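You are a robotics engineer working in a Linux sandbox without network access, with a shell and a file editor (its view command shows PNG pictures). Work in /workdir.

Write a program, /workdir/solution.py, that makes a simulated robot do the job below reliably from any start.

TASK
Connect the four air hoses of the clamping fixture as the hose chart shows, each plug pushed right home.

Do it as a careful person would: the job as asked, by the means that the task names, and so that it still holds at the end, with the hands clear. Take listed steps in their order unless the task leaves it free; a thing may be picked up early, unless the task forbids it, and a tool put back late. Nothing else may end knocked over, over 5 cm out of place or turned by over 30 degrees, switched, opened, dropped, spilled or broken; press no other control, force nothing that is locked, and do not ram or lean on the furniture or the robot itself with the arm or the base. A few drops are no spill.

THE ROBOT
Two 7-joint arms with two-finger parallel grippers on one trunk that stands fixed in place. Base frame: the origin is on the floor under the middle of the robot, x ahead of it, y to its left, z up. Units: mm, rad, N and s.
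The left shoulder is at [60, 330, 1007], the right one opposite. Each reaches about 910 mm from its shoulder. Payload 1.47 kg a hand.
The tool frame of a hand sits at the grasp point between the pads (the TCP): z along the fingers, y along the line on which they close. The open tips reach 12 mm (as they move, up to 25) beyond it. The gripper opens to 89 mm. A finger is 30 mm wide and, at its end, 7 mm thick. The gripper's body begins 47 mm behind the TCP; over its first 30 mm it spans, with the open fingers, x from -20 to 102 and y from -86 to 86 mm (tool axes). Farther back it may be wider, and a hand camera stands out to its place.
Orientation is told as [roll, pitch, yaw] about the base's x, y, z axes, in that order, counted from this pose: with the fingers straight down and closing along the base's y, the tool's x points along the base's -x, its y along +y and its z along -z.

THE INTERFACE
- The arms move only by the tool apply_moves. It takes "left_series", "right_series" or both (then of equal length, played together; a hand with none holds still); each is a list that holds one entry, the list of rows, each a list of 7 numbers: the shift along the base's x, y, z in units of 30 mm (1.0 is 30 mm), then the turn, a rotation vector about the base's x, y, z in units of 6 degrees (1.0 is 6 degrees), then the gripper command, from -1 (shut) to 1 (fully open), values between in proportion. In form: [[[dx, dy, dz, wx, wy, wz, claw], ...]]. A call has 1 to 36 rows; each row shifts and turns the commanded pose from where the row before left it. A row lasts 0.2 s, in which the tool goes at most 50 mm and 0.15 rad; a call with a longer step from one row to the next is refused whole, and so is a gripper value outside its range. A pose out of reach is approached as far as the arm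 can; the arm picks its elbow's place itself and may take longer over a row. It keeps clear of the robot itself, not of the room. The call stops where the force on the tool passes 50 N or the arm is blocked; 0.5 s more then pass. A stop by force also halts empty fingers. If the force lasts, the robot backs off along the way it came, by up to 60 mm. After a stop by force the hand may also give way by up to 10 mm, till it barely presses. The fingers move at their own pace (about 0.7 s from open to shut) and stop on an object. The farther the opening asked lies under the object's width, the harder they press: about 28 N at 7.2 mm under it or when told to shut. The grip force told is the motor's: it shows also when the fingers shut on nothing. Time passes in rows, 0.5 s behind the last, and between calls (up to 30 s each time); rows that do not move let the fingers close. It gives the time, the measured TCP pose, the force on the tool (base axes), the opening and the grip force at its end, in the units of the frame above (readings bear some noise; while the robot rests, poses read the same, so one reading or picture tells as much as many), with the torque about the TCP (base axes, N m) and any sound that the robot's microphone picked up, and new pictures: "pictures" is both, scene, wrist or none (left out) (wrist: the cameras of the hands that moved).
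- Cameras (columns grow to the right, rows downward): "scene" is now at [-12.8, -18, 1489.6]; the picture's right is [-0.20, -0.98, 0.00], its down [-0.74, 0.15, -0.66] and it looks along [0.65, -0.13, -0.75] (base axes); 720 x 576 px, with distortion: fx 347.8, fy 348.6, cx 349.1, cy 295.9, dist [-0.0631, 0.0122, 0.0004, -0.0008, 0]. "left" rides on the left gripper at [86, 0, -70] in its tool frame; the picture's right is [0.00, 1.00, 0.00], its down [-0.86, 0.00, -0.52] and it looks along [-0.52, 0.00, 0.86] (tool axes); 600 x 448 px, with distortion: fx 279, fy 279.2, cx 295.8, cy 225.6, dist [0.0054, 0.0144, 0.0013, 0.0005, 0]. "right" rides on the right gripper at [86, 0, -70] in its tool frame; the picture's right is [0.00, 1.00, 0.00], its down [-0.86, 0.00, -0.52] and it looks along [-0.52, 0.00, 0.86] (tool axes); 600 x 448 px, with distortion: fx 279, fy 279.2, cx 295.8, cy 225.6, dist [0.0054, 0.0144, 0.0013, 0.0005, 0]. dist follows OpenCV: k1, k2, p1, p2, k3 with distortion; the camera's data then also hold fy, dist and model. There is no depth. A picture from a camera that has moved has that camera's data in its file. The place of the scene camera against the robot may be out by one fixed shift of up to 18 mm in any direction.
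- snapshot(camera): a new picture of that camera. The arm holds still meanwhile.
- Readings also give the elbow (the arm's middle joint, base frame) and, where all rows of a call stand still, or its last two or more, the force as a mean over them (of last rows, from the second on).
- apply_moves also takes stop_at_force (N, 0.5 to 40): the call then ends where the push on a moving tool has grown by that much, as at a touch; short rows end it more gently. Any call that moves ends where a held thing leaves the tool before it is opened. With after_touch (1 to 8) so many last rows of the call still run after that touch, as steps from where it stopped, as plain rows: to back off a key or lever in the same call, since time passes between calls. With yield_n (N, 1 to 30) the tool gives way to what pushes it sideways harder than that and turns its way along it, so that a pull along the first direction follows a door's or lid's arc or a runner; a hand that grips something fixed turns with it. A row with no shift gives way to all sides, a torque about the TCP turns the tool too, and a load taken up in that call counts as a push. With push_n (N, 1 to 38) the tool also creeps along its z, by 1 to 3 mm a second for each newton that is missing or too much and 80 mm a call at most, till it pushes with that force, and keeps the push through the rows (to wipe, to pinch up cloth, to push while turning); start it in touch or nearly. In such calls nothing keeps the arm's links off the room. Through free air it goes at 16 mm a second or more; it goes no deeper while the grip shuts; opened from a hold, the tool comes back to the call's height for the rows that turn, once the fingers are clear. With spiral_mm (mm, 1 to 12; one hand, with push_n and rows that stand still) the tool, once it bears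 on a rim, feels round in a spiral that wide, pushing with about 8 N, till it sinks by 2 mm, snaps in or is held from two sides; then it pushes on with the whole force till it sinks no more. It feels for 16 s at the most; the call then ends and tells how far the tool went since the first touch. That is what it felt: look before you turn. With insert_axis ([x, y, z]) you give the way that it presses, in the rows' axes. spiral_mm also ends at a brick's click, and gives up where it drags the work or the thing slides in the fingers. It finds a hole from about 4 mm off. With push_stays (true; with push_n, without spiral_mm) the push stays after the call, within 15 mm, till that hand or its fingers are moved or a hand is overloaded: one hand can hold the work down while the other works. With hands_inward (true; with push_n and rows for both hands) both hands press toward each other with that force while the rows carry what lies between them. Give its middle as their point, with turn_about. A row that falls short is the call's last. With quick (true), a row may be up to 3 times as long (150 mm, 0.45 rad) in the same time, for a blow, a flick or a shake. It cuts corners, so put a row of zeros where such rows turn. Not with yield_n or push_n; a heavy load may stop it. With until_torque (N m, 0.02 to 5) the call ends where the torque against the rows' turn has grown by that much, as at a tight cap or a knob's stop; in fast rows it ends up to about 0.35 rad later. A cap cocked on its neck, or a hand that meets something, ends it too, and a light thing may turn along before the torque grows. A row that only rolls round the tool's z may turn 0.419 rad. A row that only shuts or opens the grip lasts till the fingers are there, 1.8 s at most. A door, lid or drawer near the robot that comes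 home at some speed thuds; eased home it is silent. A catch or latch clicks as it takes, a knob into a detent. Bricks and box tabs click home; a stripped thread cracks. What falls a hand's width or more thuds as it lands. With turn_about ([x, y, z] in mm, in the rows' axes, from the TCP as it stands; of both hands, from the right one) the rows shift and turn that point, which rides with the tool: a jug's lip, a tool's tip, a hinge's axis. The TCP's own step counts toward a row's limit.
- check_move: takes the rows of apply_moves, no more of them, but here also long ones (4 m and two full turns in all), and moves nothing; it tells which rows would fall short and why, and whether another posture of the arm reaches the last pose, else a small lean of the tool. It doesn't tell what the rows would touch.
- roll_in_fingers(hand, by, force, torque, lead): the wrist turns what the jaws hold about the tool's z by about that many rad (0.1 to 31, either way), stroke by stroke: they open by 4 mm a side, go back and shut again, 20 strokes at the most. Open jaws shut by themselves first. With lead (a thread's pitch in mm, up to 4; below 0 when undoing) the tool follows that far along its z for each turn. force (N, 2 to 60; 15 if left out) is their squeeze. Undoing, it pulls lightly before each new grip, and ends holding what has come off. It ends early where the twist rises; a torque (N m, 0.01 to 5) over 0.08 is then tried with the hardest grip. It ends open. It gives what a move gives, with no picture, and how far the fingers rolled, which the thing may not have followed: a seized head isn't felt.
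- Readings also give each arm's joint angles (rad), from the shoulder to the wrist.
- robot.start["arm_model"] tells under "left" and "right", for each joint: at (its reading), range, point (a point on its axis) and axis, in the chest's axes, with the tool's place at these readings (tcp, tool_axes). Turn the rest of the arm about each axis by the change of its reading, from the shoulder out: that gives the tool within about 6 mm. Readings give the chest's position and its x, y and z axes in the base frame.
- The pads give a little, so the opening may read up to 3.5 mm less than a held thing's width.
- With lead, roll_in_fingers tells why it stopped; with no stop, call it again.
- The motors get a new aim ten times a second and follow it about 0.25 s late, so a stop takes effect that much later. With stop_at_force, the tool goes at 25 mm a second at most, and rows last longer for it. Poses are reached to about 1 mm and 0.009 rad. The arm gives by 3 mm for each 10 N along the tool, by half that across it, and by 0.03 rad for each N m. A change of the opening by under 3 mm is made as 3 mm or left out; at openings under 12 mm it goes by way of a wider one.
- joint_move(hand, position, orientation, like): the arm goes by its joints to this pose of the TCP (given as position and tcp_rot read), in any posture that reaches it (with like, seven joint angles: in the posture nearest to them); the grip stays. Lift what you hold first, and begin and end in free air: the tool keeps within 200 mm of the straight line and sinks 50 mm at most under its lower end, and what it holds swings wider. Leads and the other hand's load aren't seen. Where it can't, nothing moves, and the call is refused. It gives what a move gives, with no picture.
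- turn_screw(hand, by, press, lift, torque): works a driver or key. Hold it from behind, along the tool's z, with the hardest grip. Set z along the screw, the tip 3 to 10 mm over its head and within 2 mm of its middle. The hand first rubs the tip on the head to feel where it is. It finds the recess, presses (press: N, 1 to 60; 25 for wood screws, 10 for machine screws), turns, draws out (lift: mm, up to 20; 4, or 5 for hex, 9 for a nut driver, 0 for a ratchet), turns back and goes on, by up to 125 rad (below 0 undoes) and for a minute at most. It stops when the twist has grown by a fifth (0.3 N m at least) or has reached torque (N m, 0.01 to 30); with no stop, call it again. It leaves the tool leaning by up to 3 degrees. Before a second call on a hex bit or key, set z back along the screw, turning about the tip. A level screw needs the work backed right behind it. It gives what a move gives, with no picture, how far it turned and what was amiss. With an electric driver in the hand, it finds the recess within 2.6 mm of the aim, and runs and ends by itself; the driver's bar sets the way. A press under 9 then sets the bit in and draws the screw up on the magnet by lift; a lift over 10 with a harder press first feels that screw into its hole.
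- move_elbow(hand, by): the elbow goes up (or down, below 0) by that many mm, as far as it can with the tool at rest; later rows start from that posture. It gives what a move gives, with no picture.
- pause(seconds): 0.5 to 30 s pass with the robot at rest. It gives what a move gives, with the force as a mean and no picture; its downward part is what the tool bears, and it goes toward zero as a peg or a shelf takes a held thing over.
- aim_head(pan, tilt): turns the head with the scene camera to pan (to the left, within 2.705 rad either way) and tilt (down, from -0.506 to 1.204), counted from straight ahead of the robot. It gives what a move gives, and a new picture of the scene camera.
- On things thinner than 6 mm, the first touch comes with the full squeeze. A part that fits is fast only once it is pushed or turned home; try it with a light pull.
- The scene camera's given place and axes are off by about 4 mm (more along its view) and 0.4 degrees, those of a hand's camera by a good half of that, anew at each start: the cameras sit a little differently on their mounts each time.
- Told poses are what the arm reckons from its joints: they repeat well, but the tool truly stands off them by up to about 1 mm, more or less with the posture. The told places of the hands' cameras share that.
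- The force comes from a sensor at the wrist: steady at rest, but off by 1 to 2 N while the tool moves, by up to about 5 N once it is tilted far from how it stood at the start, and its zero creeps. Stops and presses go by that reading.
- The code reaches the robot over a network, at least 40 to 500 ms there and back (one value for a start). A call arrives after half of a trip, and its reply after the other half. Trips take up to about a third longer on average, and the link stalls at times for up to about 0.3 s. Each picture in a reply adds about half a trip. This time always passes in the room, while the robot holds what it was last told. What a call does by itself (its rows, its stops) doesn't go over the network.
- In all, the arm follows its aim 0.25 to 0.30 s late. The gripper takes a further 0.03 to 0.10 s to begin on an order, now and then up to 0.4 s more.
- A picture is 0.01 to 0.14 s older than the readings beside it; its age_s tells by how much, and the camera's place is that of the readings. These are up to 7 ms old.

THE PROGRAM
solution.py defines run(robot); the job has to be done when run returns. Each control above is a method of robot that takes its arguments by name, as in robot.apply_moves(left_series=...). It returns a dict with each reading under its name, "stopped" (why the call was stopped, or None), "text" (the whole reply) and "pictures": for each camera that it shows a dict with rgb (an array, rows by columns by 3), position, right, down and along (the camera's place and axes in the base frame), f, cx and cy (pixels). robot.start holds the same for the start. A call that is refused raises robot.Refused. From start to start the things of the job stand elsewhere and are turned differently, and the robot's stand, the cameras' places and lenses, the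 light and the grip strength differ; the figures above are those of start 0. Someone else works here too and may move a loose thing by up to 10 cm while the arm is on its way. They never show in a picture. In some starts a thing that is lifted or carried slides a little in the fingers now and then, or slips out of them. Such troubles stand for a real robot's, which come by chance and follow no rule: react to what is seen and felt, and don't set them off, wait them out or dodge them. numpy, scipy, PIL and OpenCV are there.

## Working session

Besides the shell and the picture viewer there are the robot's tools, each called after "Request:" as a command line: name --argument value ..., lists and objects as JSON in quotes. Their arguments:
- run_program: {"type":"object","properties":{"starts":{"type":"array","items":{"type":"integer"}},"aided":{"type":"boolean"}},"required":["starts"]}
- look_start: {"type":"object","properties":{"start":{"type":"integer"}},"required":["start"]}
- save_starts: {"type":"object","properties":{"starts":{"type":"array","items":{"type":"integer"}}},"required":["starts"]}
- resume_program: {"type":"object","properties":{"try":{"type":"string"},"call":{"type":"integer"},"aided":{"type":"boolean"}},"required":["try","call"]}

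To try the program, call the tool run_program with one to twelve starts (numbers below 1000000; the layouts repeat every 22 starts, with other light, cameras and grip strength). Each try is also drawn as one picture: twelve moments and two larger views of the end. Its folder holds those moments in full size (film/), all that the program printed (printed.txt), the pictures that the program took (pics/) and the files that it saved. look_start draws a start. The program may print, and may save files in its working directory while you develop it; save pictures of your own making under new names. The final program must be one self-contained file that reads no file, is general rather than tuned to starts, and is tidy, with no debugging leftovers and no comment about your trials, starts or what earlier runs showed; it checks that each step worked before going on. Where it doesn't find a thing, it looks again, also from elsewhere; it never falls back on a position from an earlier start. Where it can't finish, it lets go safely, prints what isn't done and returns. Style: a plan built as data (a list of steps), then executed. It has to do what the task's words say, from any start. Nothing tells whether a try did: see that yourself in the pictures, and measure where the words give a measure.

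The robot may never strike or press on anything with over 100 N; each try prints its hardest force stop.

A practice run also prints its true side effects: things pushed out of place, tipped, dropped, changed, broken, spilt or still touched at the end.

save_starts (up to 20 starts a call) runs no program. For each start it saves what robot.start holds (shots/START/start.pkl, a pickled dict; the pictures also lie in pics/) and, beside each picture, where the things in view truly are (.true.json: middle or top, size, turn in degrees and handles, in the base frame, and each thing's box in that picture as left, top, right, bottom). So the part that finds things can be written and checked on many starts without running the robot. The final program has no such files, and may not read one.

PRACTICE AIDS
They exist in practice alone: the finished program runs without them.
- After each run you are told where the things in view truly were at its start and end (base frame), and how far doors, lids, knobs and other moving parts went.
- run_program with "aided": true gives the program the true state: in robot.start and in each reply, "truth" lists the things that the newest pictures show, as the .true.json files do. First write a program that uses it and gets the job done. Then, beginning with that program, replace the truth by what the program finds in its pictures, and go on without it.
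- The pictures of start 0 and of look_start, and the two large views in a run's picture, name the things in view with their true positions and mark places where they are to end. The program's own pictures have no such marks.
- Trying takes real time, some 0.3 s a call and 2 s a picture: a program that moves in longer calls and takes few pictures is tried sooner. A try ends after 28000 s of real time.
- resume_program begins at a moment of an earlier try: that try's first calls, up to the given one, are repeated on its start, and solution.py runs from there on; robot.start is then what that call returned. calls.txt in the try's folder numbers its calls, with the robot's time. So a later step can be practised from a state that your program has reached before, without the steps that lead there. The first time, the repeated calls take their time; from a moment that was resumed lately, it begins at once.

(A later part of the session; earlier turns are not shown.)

Request:
run_program --starts '[198,199,200,201,202,203,204,205,206,207,208,209]'

```text
start 198: the program ran to its end; ended at 819 s after 409 calls; force stops 0; side effects: none; picture: runs/048_start198/film.png
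truly, at the start (base frame, mm): blue air hose middle [601.0, -53.0, 743.0]; blue hose plug middle [595.0, 167.0, 748.0], turned -178.0 degrees; blue hose plug middle [607.0, -273.0, 748.0], turned 1.0 degrees; yellow air hose middle [536.0, 71.0, 743.0]; yellow hose plug middle [538.0, 291.0, 748.0], turned -1.0 degrees; yellow hose plug middle [533.0, -149.0, 748.0], turned 180.0 degrees; blue air hose middle [492.0, -313.0, 743.0]; blue hose plug middle [497.0, -93.0, 748.0], turned 179.0 degrees; blue hose plug middle [488.0, -533.0, 748.0], turned -1.0 degrees; yellow air hose middle [553.0, -184.0, 743.0]; yellow hose plug middle [591.0, 32.0, 748.0], turned -10.0 degrees; yellow hose plug middle [515.0, -401.0, 748.0], turned 171.0 degrees
truly, at the end (base frame, mm): blue air hose middle [566.0, -18.0, 766.0]; blue hose plug middle [675.0, 45.0, 787.0], turned -91.0 degrees; blue hose plug middle [675.0, -54.0, 787.0], turned 92.0 degrees; yellow air hose middle [576.0, 17.0, 764.0]; yellow hose plug middle [675.0, 142.0, 787.0], turned -90.0 degrees; yellow hose plug middle [675.0, -98.0, 787.0], turned -91.0 degrees; blue air hose middle [565.0, -220.0, 763.0]; blue hose plug middle [675.0, -142.0, 787.0], turned 86.0 degrees; blue hose plug middle [675.0, -285.0, 787.0], turned -93.0 degrees; yellow air hose middle [568.0, -290.0, 766.0]; yellow hose plug middle [675.0, -186.0, 787.0], turned -89.0 degrees; yellow hose plug middle [675.0, -382.0, 787.0], turned -90.0 degrees
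find the fixture and read the chart: done
feel the table: done
make room for plug 1: done
make room for plug 4: done
make room for plug 2: done
make room for plug 3: done
blue plug into port 1: done
yellow plug into port 4: the plug had to be laid free first
yellow plug into port 4: the plug had to be laid free first
blue plug into port 3: done
yellow plug into port 2: the plug had to be laid free first
yellow plug into port 4: done
yellow plug into port 2: done
make room for plug B: done
make room for plug D: done
make room for plug A: done
make room for plug C: done
blue plug into port B: done
blue plug into port C: done
yellow plug into port D: done
yellow plug into port A: done
check the hoses against the chart: done
take the hands clear: done

start 199: the program ran to its end; ended at 879 s after 407 calls; force stops 0; side effects: none; picture: runs/048_start199/film.png
truly, at the start (base frame, mm): blue air hose middle [463.0, 44.0, 743.0]; blue hose plug middle [444.0, 264.0, 748.0], turned 4.0 degrees; blue hose plug middle [490.0, -175.0, 748.0], turned 6.0 degrees; yellow air hose middle [481.0, 194.0, 743.0]; yellow hose plug middle [461.0, 413.0, 748.0], turned 4.0 degrees; yellow hose plug middle [493.0, -26.0, 748.0], turned 3.0 degrees; blue air hose middle [483.0, -278.0, 743.0]; blue hose plug middle [451.0, -60.0, 748.0], turned -171.0 degrees; blue hose plug middle [515.0, -496.0, 748.0], turned 8.0 degrees; yellow air hose middle [549.0, -244.0, 743.0]; yellow hose plug middle [546.0, -24.0, 748.0], turned 1.0 degrees; yellow hose plug middle [551.0, -464.0, 748.0], turned -179.0 degrees
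truly, at the end (base frame, mm): blue air hose middle [513.0, 87.0, 765.0]; blue hose plug middle [625.0, 145.0, 787.0], turned -90.0 degrees; blue hose plug middle [625.0, 46.0, 787.0], turned 91.0 degrees; yellow air hose middle [526.0, 116.0, 765.0]; yellow hose plug middle [625.0, 242.0, 787.0], turned -95.0 degrees; yellow hose plug middle [625.0, 2.0, 787.0], turned 93.0 degrees; blue air hose middle [514.0, -122.0, 765.0]; blue hose plug middle [625.0, -42.0, 787.0], turned -89.0 degrees; blue hose plug middle [625.0, -185.0, 787.0], turned -90.0 degrees; yellow air hose middle [519.0, -190.0, 764.0]; yellow hose plug middle [625.0, -86.0, 787.0], turned -88.0 degrees; yellow hose plug middle [625.0, -282.0, 787.0], turned -90.0 degrees
find the fixture and read the chart: done
feel the table: done
make room for plug 4: done
make room for plug 2: done
make room for plug 1: done
make room for plug 3: done
yellow plug into port 4: done
yellow plug into port 2: done
blue plug into port 1: the plug had to be laid free first
blue plug into port 1: done
blue plug into port 3: done
make room for plug D: done
make room for plug C: done
make room for plug A: done
make room for plug B: done
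blue plug into port B: the plug had to be laid free first
blue plug into port B: done
blue plug into port C: done
yellow plug into port D: done
yellow plug into port A: done
check the hoses against the chart: done
take the hands clear: done

start 200: the program ran to its end; ended at 1059 s after 483 calls; force stops 0; side effects: none; picture: runs/048_start200/film.png
truly, at the start (base frame, mm): blue air hose middle [596.0, 177.0, 743.0]; blue hose plug middle [593.0, 397.0, 748.0], turned -179.0 degrees; blue hose plug middle [600.0, -43.0, 748.0], turned 1.0 degrees; yellow air hose middle [440.0, 154.0, 743.0]; yellow hose plug middle [409.0, 370.0, 748.0], turned 11.0 degrees; yellow hose plug middle [427.0, -65.0, 748.0], turned -13.0 degrees; blue air hose middle [508.0, -5.0, 743.0]; blue hose plug middle [522.0, 215.0, 748.0], turned 177.0 degrees; blue hose plug middle [495.0, -224.0, 748.0], turned -3.0 degrees; yellow air hose middle [555.0, -112.0, 744.0]; yellow hose plug middle [512.0, 104.0, 748.0], turned -147.0 degrees; yellow hose plug middle [597.0, -328.0, 748.0], turned 11.0 degrees
truly, at the end (base frame, mm): blue air hose middle [532.0, 152.0, 769.0]; blue hose plug middle [625.0, 245.0, 787.0], turned -90.0 degrees; blue hose plug middle [625.0, 146.0, 787.0], turned -89.0 degrees; yellow air hose middle [524.0, 215.0, 773.0]; yellow hose plug middle [625.0, 342.0, 787.0], turned -91.0 degrees; yellow hose plug middle [625.0, 102.0, 787.0], turned 88.0 degrees; blue air hose middle [516.0, -3.0, 764.0]; blue hose plug middle [625.0, 58.0, 787.0], turned 87.0 degrees; blue hose plug middle [625.0, -85.0, 787.0], turned -90.0 degrees; yellow air hose middle [520.0, -79.0, 768.0]; yellow hose plug middle [625.0, 14.0,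 787.0], turned 91.0 degrees; yellow hose plug middle [625.0, -182.0, 787.0], turned 90.0 degrees
find the fixture and read the chart: done
feel the table: done
make room for plug 1: the plug had to be drawn from the fixture first
make room for plug 3: done
make room for plug 1: done
make room for plug 4: done
make room for plug 2: done
blue plug into port 3: done
blue plug into port 1: done
yellow plug into port 4: the plug had to be laid free first
yellow plug into port 4: done
yellow plug into port 2: the plug had to be laid free first
yellow plug into port 2: the plug had to be laid free first
yellow plug into port 2: the plug slipped out of the fingers
yellow plug into port 2: done
make room for plug B: done
make room for plug D: done
make room for plug C: done
make room for plug A: done
blue plug into port B: done
blue plug into port C: the plug had to be laid free first
blue plug into port C: the plug slipped out of the fingers
blue plug into port C: done
yellow plug into port D: done
yellow plug into port A: the plug slipped out of the fingers
yellow plug into port A: done
check the hoses against the chart: done
take the hands clear: done

start 201: the program ran to its end; ended at 1119 s after 569 calls; force stops 0; side effects: none; picture: runs/048_start201/film.png
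truly, at the start (base frame, mm): blue air hose middle [544.0, 81.0, 746.0]; blue hose plug middle [566.0, 293.0, 748.0], turned -166.0 degrees; blue hose plug middle [568.0, -120.0, 748.0], turned 23.0 degrees; yellow air hose middle [579.0, 193.0, 745.0]; yellow hose plug middle [597.0, 412.0, 748.0], turned 172.0 degrees; yellow hose plug middle [584.0, -25.0, 748.0], turned 6.0 degrees; blue air hose middle [518.0, -28.0, 745.0]; blue hose plug middle [486.0, 186.0, 748.0], turned 15.0 degrees; blue hose plug middle [519.0, -248.0, 748.0], turned 179.0 degrees; yellow air hose middle [614.0, -55.0, 743.0]; yellow hose plug middle [645.0, 162.0, 748.0], turned -8.0 degrees; yellow hose plug middle [584.0, -273.0, 748.0], turned 173.0 degrees
truly, at the end (base frame, mm): blue air hose middle [598.0, 106.0, 764.0]; blue hose plug middle [675.0, 195.0, 787.0], turned -86.0 degrees; blue hose plug middle [675.0, 96.0, 787.0], turned 93.0 degrees; yellow air hose middle [590.0, 149.0, 763.0]; yellow hose plug middle [675.0, 292.0, 787.0], turned 89.0 degrees; yellow hose plug middle [673.0, 52.0, 787.0], turned 94.0 degrees; blue air hose middle [578.0, -47.0, 766.0]; blue hose plug middle [675.0, 9.0, 787.0], turned -93.0 degrees; blue hose plug middle [675.0, -135.0, 787.0], turned -95.0 degrees; yellow air hose middle [610.0, -81.0, 771.0]; yellow hose plug middle [675.0, -35.0, 787.0], turned -88.0 degrees; yellow hose plug middle [675.0, -232.0, 787.0], turned -91.0 degrees
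find the fixture and read the chart: done
feel the table: done
make room for plug 4: the plug had to be drawn from the fixture first
make room for plug 2: done
make room for plug 4: done
make room for plug 1: done
make room for plug 3: done
yellow plug into port 2: the plug is not where it was seen
yellow plug into port 2: the plug is not where it was seen
yellow plug into port 2: the plug is not where it was seen
yellow plug into port 4: the plug had to be laid free first
yellow plug into port 4: done
blue plug into port 1: done
blue plug into port 3: done
yellow plug into port 2: the plug had to be laid free first
yellow plug into port 2: the plug is not where it was seen
yellow plug into port 2: the plug is not where it was seen
yellow plug into port 2: the plug is not where it was seen
yellow plug into port 2: the plug is not where it was seen
make room for plug A: done
make room for plug B: done
make room for plug C: done
make room for plug D: done
blue plug into port B: the plug had to be laid free first
blue plug into port B: done
blue plug into port C: done
yellow plug into port D: the fingers came down on something
yellow plug into port D: the fingers came down on something
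yellow plug into port D: the plug had to be laid free first
yellow plug into port A: done
yellow plug into port D: the plug had to be laid free first
yellow plug into port D: done
check the hoses against the chart: 3 of 4 hoses are connected
check the hoses against the chart: 3 of 4 hoses are connected
make room for plug 4: done
make room for plug 1: done
make room for plug 3: done
make room for plug 2: done
yellow plug into port 4: done
blue plug into port 1: done
blue plug into port 3: done
yellow plug into port 2: done
make room for plug D: done
make room for plug A: done
make room for plug B: done
make room for plug C: done
blue plug into port B: done
blue plug into port C: done
yellow plug into port D: done
yellow plug into port A: done
check the hoses against the chart: done
take the hands clear: done

start 202: the program ran to its end; ended at 1336 s after 563 calls; force stops 0; side effects: none; picture: runs/048_start202/film.png
truly, at the start (base frame, mm): blue air hose middle [621.0, 232.0, 744.0]; blue hose plug middle [635.0, 452.0, 748.0], turned 177.0 degrees; blue hose plug middle [611.0, 13.0, 748.0], turned -2.0 degrees; yellow air hose middle [539.0, 229.0, 745.0]; yellow hose plug middle [519.0, 447.0, 748.0], turned 2.0 degrees; yellow hose plug middle [588.0, 17.0, 748.0], turned -146.0 degrees; blue air hose middle [537.0, 19.0, 743.0]; blue hose plug middle [580.0, 235.0, 748.0], turned 169.0 degrees; blue hose plug middle [497.0, -197.0, 748.0], turned -11.0 degrees; yellow air hose middle [620.0, -83.0, 743.0]; yellow hose plug middle [636.0, 137.0, 748.0], turned -4.0 degrees; yellow hose plug middle [604.0, -302.0, 748.0], turned 177.0 degrees
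truly, at the end (base frame, mm): blue air hose middle [562.0, 183.0, 765.0]; blue hose plug middle [675.0, 245.0, 786.0], turned -78.0 degrees; blue hose plug middle [675.0, 146.0, 787.0], turned 92.0 degrees; yellow air hose middle [629.0, 205.0, 797.0]; yellow hose plug middle [675.0, 342.0, 788.0], turned 90.0 degrees; yellow hose plug middle [675.0, 101.0, 787.0], turned -91.0 degrees; blue air hose middle [572.0, 1.0, 769.0]; blue hose plug middle [675.0, 58.0, 787.0], turned -91.0 degrees; blue hose plug middle [675.0, -85.0, 787.0], turned -91.0 degrees; yellow air hose middle [602.0, -37.0, 782.0]; yellow hose plug middle [675.0, 14.0, 787.0], turned -96.0 degrees; yellow hose plug middle [675.0, -182.0, 787.0], turned -91.0 degrees
find the fixture and read the chart: done
feel the table: done
make room for plug 4: the plug had to be drawn from the fixture first
make room for plug 1: done
make room for plug 3: done
make room for plug 4: done
make room for plug 2: done
blue plug into port 1: the plug had to be laid free first
yellow plug into port 2: done
blue plug into port 3: done
yellow plug into port 4: done
blue plug into port 1: done
make room for plug B: done
make room for plug D: done
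make room for plug A: done
make room for plug C: done
blue plug into port B: done
blue plug into port C: done
yellow plug into port D: done
yellow plug into port A: the hose had to be drawn back onto the table first
yellow plug into port A: the plug had to be laid free first
yellow plug into port A: the plug had to be laid free first
yellow plug into port A: the plug had to be laid free first
yellow plug into port A: the hose caught
yellow plug into port A: the plug had to be laid free first
yellow plug into port A: done
check the hoses against the chart: done
take the hands clear: done

start 203: the program ran to its end; ended at 988 s after 504 calls; force stops 0; side effects: none; picture: runs/048_start203/film.png
truly, at the start (base frame, mm): blue air hose middle [577.0, -4.0, 743.0]; blue hose plug middle [600.0, 215.0, 748.0], turned 174.0 degrees; blue hose plug middle [555.0, -223.0, 748.0], turned -6.0 degrees; yellow air hose middle [426.0, 43.0, 743.0]; yellow hose plug middle [449.0, 262.0, 748.0], turned -6.0 degrees; yellow hose plug middle [403.0, -175.0, 748.0], turned -8.0 degrees; blue air hose middle [426.0, -186.0, 744.0]; blue hose plug middle [454.0, 33.0, 748.0], turned 168.0 degrees; blue hose plug middle [420.0, -406.0, 748.0], turned -1.0 degrees; yellow air hose middle [503.0, -232.0, 743.0]; yellow hose plug middle [532.0, -14.0, 748.0], turned -8.0 degrees; yellow hose plug middle [473.0, -450.0, 748.0], turned 173.0 degrees
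truly, at the end (base frame, mm): blue air hose middle [512.0, 46.0, 763.0]; blue hose plug middle [625.0, 95.0, 787.0], turned -90.0 degrees; blue hose plug middle [625.0, -4.0, 787.0], turned -112.0 degrees; yellow air hose middle [552.0, 30.0, 778.0]; yellow hose plug middle [625.0, 192.0, 787.0], turned -90.0 degrees; yellow hose plug middle [625.0, -48.0, 787.0], turned -88.0 degrees; blue air hose middle [518.0, -162.0, 765.0]; blue hose plug middle [625.0, -92.0, 787.0], turned 87.0 degrees; blue hose plug middle [625.0, -235.0, 787.0], turned -92.0 degrees; yellow air hose middle [538.0, -191.0, 779.0]; yellow hose plug middle [625.0, -135.0, 787.0], turned -89.0 degrees; yellow hose plug middle [625.0, -332.0, 787.0], turned -91.0 degrees
find the fixture and read the chart: done
feel the table: done
make room for plug 1: done
make room for plug 4: done
make room for plug 3: done
make room for plug 2: done
blue plug into port 1: done
yellow plug into port 4: the plug had to be laid free first
yellow plug into port 4: the plug had to be laid free first
yellow plug into port 4: done
blue plug into port 3: done
yellow plug into port 2: the fingers came down on something
yellow plug into port 2: the plug had to be laid free first
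yellow plug into port 2: the plug slipped out of the fingers
yellow plug into port 2: done
make room for plug B: the plug had to be laid free first
make room for plug B: done
make room for plug A: done
make room for plug C: done
make room for plug D: done
blue plug into port B: done
blue plug into port C: done
yellow plug into port D: the plug had to be laid free first
yellow plug into port D: done
yellow plug into port A: done
check the hoses against the chart: done
take the hands clear: done

start 204: the program ran to its end; ended at 795 s after 375 calls; force stops 0; side effects: none; picture: runs/048_start204/film.png
truly, at the start (base frame, mm): blue air hose middle [589.0, 212.0, 743.0]; blue hose plug middle [597.0, 432.0, 748.0], turned 178.0 degrees; blue hose plug middle [582.0, -8.0, 748.0], turned -2.0 degrees; yellow air hose middle [404.0, 68.0, 743.0]; yellow hose plug middle [404.0, 288.0, 748.0], turned 0.0 degrees; yellow hose plug middle [403.0, -152.0, 748.0], turned -179.0 degrees; blue air hose middle [459.0, -211.0, 743.0]; blue hose plug middle [404.0, 2.0, 748.0], turned -165.0 degrees; blue hose plug middle [515.0, -424.0, 748.0], turned 15.0 degrees; yellow air hose middle [502.0, -37.0, 743.0]; yellow hose plug middle [451.0, 177.0, 748.0], turned 13.0 degrees; yellow hose plug middle [551.0, -251.0, 748.0], turned -166.0 degrees
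truly, at the end (base frame, mm): blue air hose middle [514.0, 154.0, 768.0]; blue hose plug middle [625.0, 195.0, 787.0], turned 90.0 degrees; blue hose plug middle [625.0, 96.0, 787.0], turned 89.0 degrees; yellow air hose middle [524.0, 164.0, 773.0]; yellow hose plug middle [625.0, 292.0, 787.0], turned -92.0 degrees; yellow hose plug middle [625.0, 52.0, 787.0], turned 90.0 degrees; blue air hose middle [514.0, -72.0, 766.0]; blue hose plug middle [625.0, 8.0, 787.0], turned -88.0 degrees; blue hose plug middle [625.0, -135.0, 787.0], turned -90.0 degrees; yellow air hose middle [519.0, -138.0, 764.0]; yellow hose plug middle [625.0, -36.0, 787.0], turned -88.0 degrees; yellow hose plug middle [625.0, -232.0, 787.0], turned -90.0 degrees
find the fixture and read the chart: done
feel the table: done
make room for plug 1: the plug had to be drawn from the fixture first
make room for plug 1: done
make room for plug 4: done
make room for plug 2: done
make room for plug 3: done
blue plug into port 1: done
yellow plug into port 4: done
blue plug into port 3: the plug had to be laid free first
blue plug into port 3: done
yellow plug into port 2: the plug had to be laid free first
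yellow plug into port 2: done
make room for plug B: done
make room for plug D: done
make room for plug C: done
make room for plug A: done
blue plug into port B: done
blue plug into port C: done
yellow plug into port D: done
yellow plug into port A: done
check the hoses against the chart: done
take the hands clear: done

start 205: the program ran to its end; ended at 799 s after 387 calls; force stops 0; side effects: none; picture: runs/048_start205/film.png
truly, at the start (base frame, mm): blue air hose middle [571.0, 128.0, 743.0]; blue hose plug middle [547.0, 344.0, 748.0], turned -166.0 degrees; blue hose plug middle [565.0, -92.0, 748.0], turned -4.0 degrees; yellow air hose middle [599.0, 16.0, 746.0]; yellow hose plug middle [518.0, 210.0, 748.0], turned 31.0 degrees; yellow hose plug middle [596.0, -199.0, 748.0], turned 167.0 degrees; blue air hose middle [512.0, -269.0, 743.0]; blue hose plug middle [451.0, -57.0, 748.0], turned -164.0 degrees; blue hose plug middle [573.0, -480.0, 748.0], turned 16.0 degrees; yellow air hose middle [462.0, -211.0, 743.0]; yellow hose plug middle [408.0, 2.0, 748.0], turned 14.0 degrees; yellow hose plug middle [515.0, -424.0, 748.0], turned -165.0 degrees
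truly, at the end (base frame, mm): blue air hose middle [512.0, 42.0, 765.0]; blue hose plug middle [625.0, 95.0, 787.0], turned -89.0 degrees; blue hose plug middle [625.0, -4.0, 787.0], turned 92.0 degrees; yellow air hose middle [524.0, 74.0, 772.0]; yellow hose plug middle [625.0, 192.0, 787.0], turned -90.0 degrees; yellow hose plug middle [625.0, -48.0, 787.0], turned -90.0 degrees; blue air hose middle [515.0, -170.0, 764.0]; blue hose plug middle [625.0, -92.0, 787.0], turned -87.0 degrees; blue hose plug middle [625.0, -235.0, 787.0], turned -90.0 degrees; yellow air hose middle [518.0, -241.0, 766.0]; yellow hose plug middle [625.0, -136.0, 787.0], turned -88.0 degrees; yellow hose plug middle [625.0, -332.0, 787.0], turned -91.0 degrees
find the fixture and read the chart: done
feel the table: done
make room for plug 2: the plug had to be drawn from the fixture first
make room for plug 2: done
make room for plug 1: done
make room for plug 3: done
make room for plug 4: done
yellow plug into port 2: done
blue plug into port 1: the plug had to be laid free first
blue plug into port 1: done
blue plug into port 3: done
yellow plug into port 4: done
make room for plug B: done
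make room for plug C: done
make room for plug D: done
make room for plug A: done
blue plug into port B: done
blue plug into port C: done
yellow plug into port D: done
yellow plug into port A: done
check the hoses against the chart: done
take the hands clear: done

start 206: the program ran to its end; ended at 917 s after 403 calls; force stops 0; side effects: none; picture: runs/048_start206/film.png
truly, at the start (base frame, mm): blue air hose middle [612.0, 177.0, 743.0]; blue hose plug middle [578.0, 395.0, 748.0], turned -171.0 degrees; blue hose plug middle [645.0, -40.0, 748.0], turned 9.0 degrees; yellow air hose middle [480.0, 43.0, 743.0]; yellow hose plug middle [452.0, 261.0, 748.0], turned 7.0 degrees; yellow hose plug middle [508.0, -175.0, 748.0], turned -171.0 degrees; blue air hose middle [542.0, -92.0, 744.0]; blue hose plug middle [502.0, 124.0, 748.0], turned -166.0 degrees; blue hose plug middle [555.0, -311.0, 748.0], turned -4.0 degrees; yellow air hose middle [604.0, -222.0, 743.0]; yellow hose plug middle [573.0, -5.0, 748.0], turned 8.0 degrees; yellow hose plug middle [634.0, -441.0, 748.0], turned 7.0 degrees
truly, at the end (base frame, mm): blue air hose middle [583.0, 51.0, 770.0]; blue hose plug middle [675.0, 145.0, 787.0], turned -90.0 degrees; blue hose plug middle [675.0, 46.0, 787.0], turned 91.0 degrees; yellow air hose middle [588.0, 93.0, 771.0]; yellow hose plug middle [675.0, 242.0, 787.0], turned -90.0 degrees; yellow hose plug middle [675.0, 2.0, 787.0], turned -98.0 degrees; blue air hose middle [570.0, -93.0, 764.0]; blue hose plug middle [675.0, -42.0, 787.0], turned -91.0 degrees; blue hose plug middle [675.0, -185.0, 787.0], turned -91.0 degrees; yellow air hose middle [569.0, -190.0, 764.0]; yellow hose plug middle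 [675.0, -86.0, 787.0], turned -88.0 degrees; yellow hose plug middle [675.0, -282.0, 787.0], turned -88.0 degrees
find the fixture and read the chart: done
feel the table: done
make room for plug 1: the plug had to be drawn from the fixture first
make room for plug 1: done
make room for plug 4: done
make room for plug 2: done
make room for plug 3: done
blue plug into port 1: the plug had to be laid free first
yellow plug into port 4: done
blue plug into port 1: done
yellow plug into port 2: done
blue plug into port 3: the plug had to be laid free first
blue plug into port 3: the plug had to be laid free first
blue plug into port 3: done
make room for plug D: done
make room for plug C: done
make room for plug B: done
make room for plug A: done
blue plug into port B: done
blue plug into port C: done
yellow plug into port D: done
yellow plug into port A: done
check the hoses against the chart: done
take the hands clear: done

start 207: the program ran to its end; ended at 778 s after 404 calls; force stops 0; side effects: none; picture: runs/048_start207/film.png
truly, at the start (base frame, mm): blue air hose middle [610.0, 234.0, 743.0]; blue hose plug middle [574.0, 451.0, 748.0], turned -170.0 degrees; blue hose plug middle [647.0, 17.0, 748.0], turned 9.0 degrees; yellow air hose middle [524.0, 288.0, 743.0]; yellow hose plug middle [526.0, 507.0, 748.0], turned -1.0 degrees; yellow hose plug middle [521.0, 67.0, 748.0], turned -179.0 degrees; blue air hose middle [560.0, 31.0, 745.0]; blue hose plug middle [588.0, 248.0, 748.0], turned 175.0 degrees; blue hose plug middle [514.0, -184.0, 748.0], turned -25.0 degrees; yellow air hose middle [528.0, -68.0, 743.0]; yellow hose plug middle [488.0, 148.0, 748.0], turned 2.0 degrees; yellow hose plug middle [568.0, -285.0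, 748.0], turned 6.0 degrees
truly, at the end (base frame, mm): blue air hose middle [563.0, 188.0, 765.0]; blue hose plug middle [675.0, 245.0, 787.0], turned -89.0 degrees; blue hose plug middle [675.0, 146.0, 787.0], turned 92.0 degrees; yellow air hose middle [585.0, 196.0, 775.0]; yellow hose plug middle [675.0, 342.0, 787.0], turned -94.0 degrees; yellow hose plug middle [675.0, 102.0, 787.0], turned 93.0 degrees; blue air hose middle [571.0, 9.0, 764.0]; blue hose plug middle [675.0, 58.0, 787.0], turned -90.0 degrees; blue hose plug middle [675.0, -85.0, 787.0], turned -90.0 degrees; yellow air hose middle [568.0, -89.0, 767.0]; yellow hose plug middle [675.0, 14.0, 787.0], turned -88.0 degrees; yellow hose plug middle [675.0, -182.0, 788.0], turned -81.0 degrees
find the fixture and read the chart: done
feel the table: done
make room for plug 1: the plug had to be drawn from the fixture first
make room for plug 1: done
make room for plug 3: done
make room for plug 2: done
make room for plug 4: done
blue plug into port 1: done
blue plug into port 3: the fingers came down on something
blue plug into port 3: the plug had to be laid free first
blue plug into port 3: the plug had to be laid free first
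yellow plug into port 4: done
yellow plug into port 2: done
blue plug into port 3: the plug had to be laid free first
blue plug into port 3: done
make room for plug D: done
make room for plug B: done
make room for plug C: done
make room for plug A: done
blue plug into port B: done
blue plug into port C: done
yellow plug into port D: done
yellow plug into port A: done
check the hoses against the chart: done
take the hands clear: done

start 208: the program ran to its end; ended at 1012 s after 429 calls; force stops 0; side effects: none; picture: runs/048_start208/film.png
truly, at the start (base frame, mm): blue air hose middle [488.0, -79.0, 743.0]; blue hose plug middle [421.0, 131.0, 748.0], turned -162.0 degrees; blue hose plug middle [555.0, -288.0, 748.0], turned 18.0 degrees; yellow air hose middle [559.0, -37.0, 744.0]; yellow hose plug middle [511.0, 178.0, 748.0], turned 11.0 degrees; yellow hose plug middle [613.0, -250.0, 748.0], turned -157.0 degrees; blue air hose middle [467.0, -190.0, 743.0]; blue hose plug middle [439.0, 28.0, 748.0], turned -172.0 degrees; blue hose plug middle [496.0, -408.0, 748.0], turned 7.0 degrees; yellow air hose middle [597.0, -230.0, 743.0]; yellow hose plug middle [588.0, -11.0, 748.0], turned 2.0 degrees; yellow hose plug middle [605.0, -450.0, 748.0], turned -178.0 degrees
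truly, at the end (base frame, mm): blue air hose middle [517.0, -23.0, 764.0]; blue hose plug middle [625.0, 45.0, 787.0], turned -90.0 degrees; blue hose plug middle [625.0, -54.0, 787.0], turned 92.0 degrees; yellow air hose middle [525.0, 15.0, 768.0]; yellow hose plug middle [625.0, 142.0, 787.0], turned -90.0 degrees; yellow hose plug middle [625.0, -98.0, 787.0], turned -91.0 degrees; blue air hose middle [514.0, -219.0, 765.0]; blue hose plug middle [625.0, -142.0, 787.0], turned -90.0 degrees; blue hose plug middle [625.0, -285.0, 787.0], turned -90.0 degrees; yellow air hose middle [523.0, -268.0, 770.0]; yellow hose plug middle [625.0, -186.0, 787.0], turned -90.0 degrees; yellow hose plug middle [625.0, -381.0, 787.0], turned -91.0 degrees
find the fixture and read the chart: done
feel the table: done
make room for plug 2: the plug had to be drawn from the fixture first
make room for plug 4: done
make room for plug 2: done
make room for plug 1: done
make room for plug 3: done
yellow plug into port 4: done
blue plug into port 1: the plug had to be laid free first
yellow plug into port 2: the plug had to be laid free first
blue plug into port 1: the plug had to be laid free first
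blue plug into port 1: done
yellow plug into port 2: done
blue plug into port 3: the plug had to be laid free first
blue plug into port 3: done
make room for plug D: the plug had to be drawn from the fixture first
make room for plug D: done
make room for plug C: done
make room for plug A: done
make room for plug B: done
blue plug into port B: done
blue plug into port C: done
yellow plug into port D: done
yellow plug into port A: done
check the hoses against the chart: done
take the hands clear: done

start 209: the program ran to its end; ended at 734 s after 361 calls; force stops 0; side effects: none; picture: runs/048_start209/film.png
truly, at the start (base frame, mm): blue air hose middle [606.0, 93.0, 743.0]; blue hose plug middle [600.0, 313.0, 748.0], turned -178.0 degrees; blue hose plug middle [612.0, -127.0, 748.0], turned 1.0 degrees; yellow air hose middle [546.0, -26.0, 743.0]; yellow hose plug middle [563.0, 193.0, 748.0], turned -5.0 degrees; yellow hose plug middle [529.0, -245.0, 748.0], turned 176.0 degrees; blue air hose middle [493.0, -168.0, 743.0]; blue hose plug middle [497.0, 52.0, 748.0], turned 179.0 degrees; blue hose plug middle [489.0, -388.0, 748.0], turned -1.0 degrees; yellow air hose middle [586.0, -278.0, 743.0]; yellow hose plug middle [556.0, -60.0, 748.0], turned 8.0 degrees; yellow hose plug middle [615.0, -496.0, 748.0], turned -172.0 degrees
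truly, at the end (base frame, mm): blue air hose middle [562.0, 38.0, 765.0]; blue hose plug middle [674.0, 96.0, 787.0], turned -92.0 degrees; blue hose plug middle [675.0, -4.0, 787.0], turned -91.0 degrees; yellow air hose middle [577.0, 64.0, 764.0]; yellow hose plug middle [675.0, 192.0, 787.0], turned -90.0 degrees; yellow hose plug middle [675.0, -48.0, 787.0], turned -92.0 degrees; blue air hose middle [565.0, -171.0, 765.0]; blue hose plug middle [675.0, -92.0, 787.0], turned 89.0 degrees; blue hose plug middle [675.0, -235.0, 787.0], turned -91.0 degrees; yellow air hose middle [569.0, -240.0, 764.0]; yellow hose plug middle [675.0, -136.0, 787.0], turned -88.0 degrees; yellow hose plug middle [675.0, -332.0, 787.0], turned -87.0 degrees
find the fixture and read the chart: done
feel the table: done
make room for plug 1: the plug had to be drawn from the fixture first
make room for plug 4: done
make room for plug 1: done
make room for plug 2: done
make room for plug 3: done
yellow plug into port 4: done
blue plug into port 1: done
yellow plug into port 2: done
blue plug into port 3: done
make room for plug D: done
make room for plug B: done
make room for plug A: done
make room for plug C: done
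blue plug into port B: done
blue plug into port C: done
yellow plug into port D: done
yellow plug into port A: done
check the hoses against the chart: done
take the hands clear: done
```

```bash
cd /workdir; md5sum solution.py src_v11/solution_tidy.py; wc -l solution.py src/*.py; ls runs | tail -20
```

```text
7205d9e6c6bb1d3b07e34291e708182b  solution.py
7205d9e6c6bb1d3b07e34291e708182b  src_v11/solution_tidy.py
  1348 solution.py
   118 src/a_geo.py
   145 src/b_fixture.py
   259 src/d_hoses.py
   177 src/h_hand.py
   601 src/m_job.py
    75 src/z_run.py
  2723 total
045_start187
046_start165
046_start171
046_start175
046_start176
046_start177
046_start186
047_start175
048_start198
048_start199
048_start200
048_start201
048_start202
048_start203
048_start204
048_start205
048_start206
048_start207
048_start208
048_start209
```

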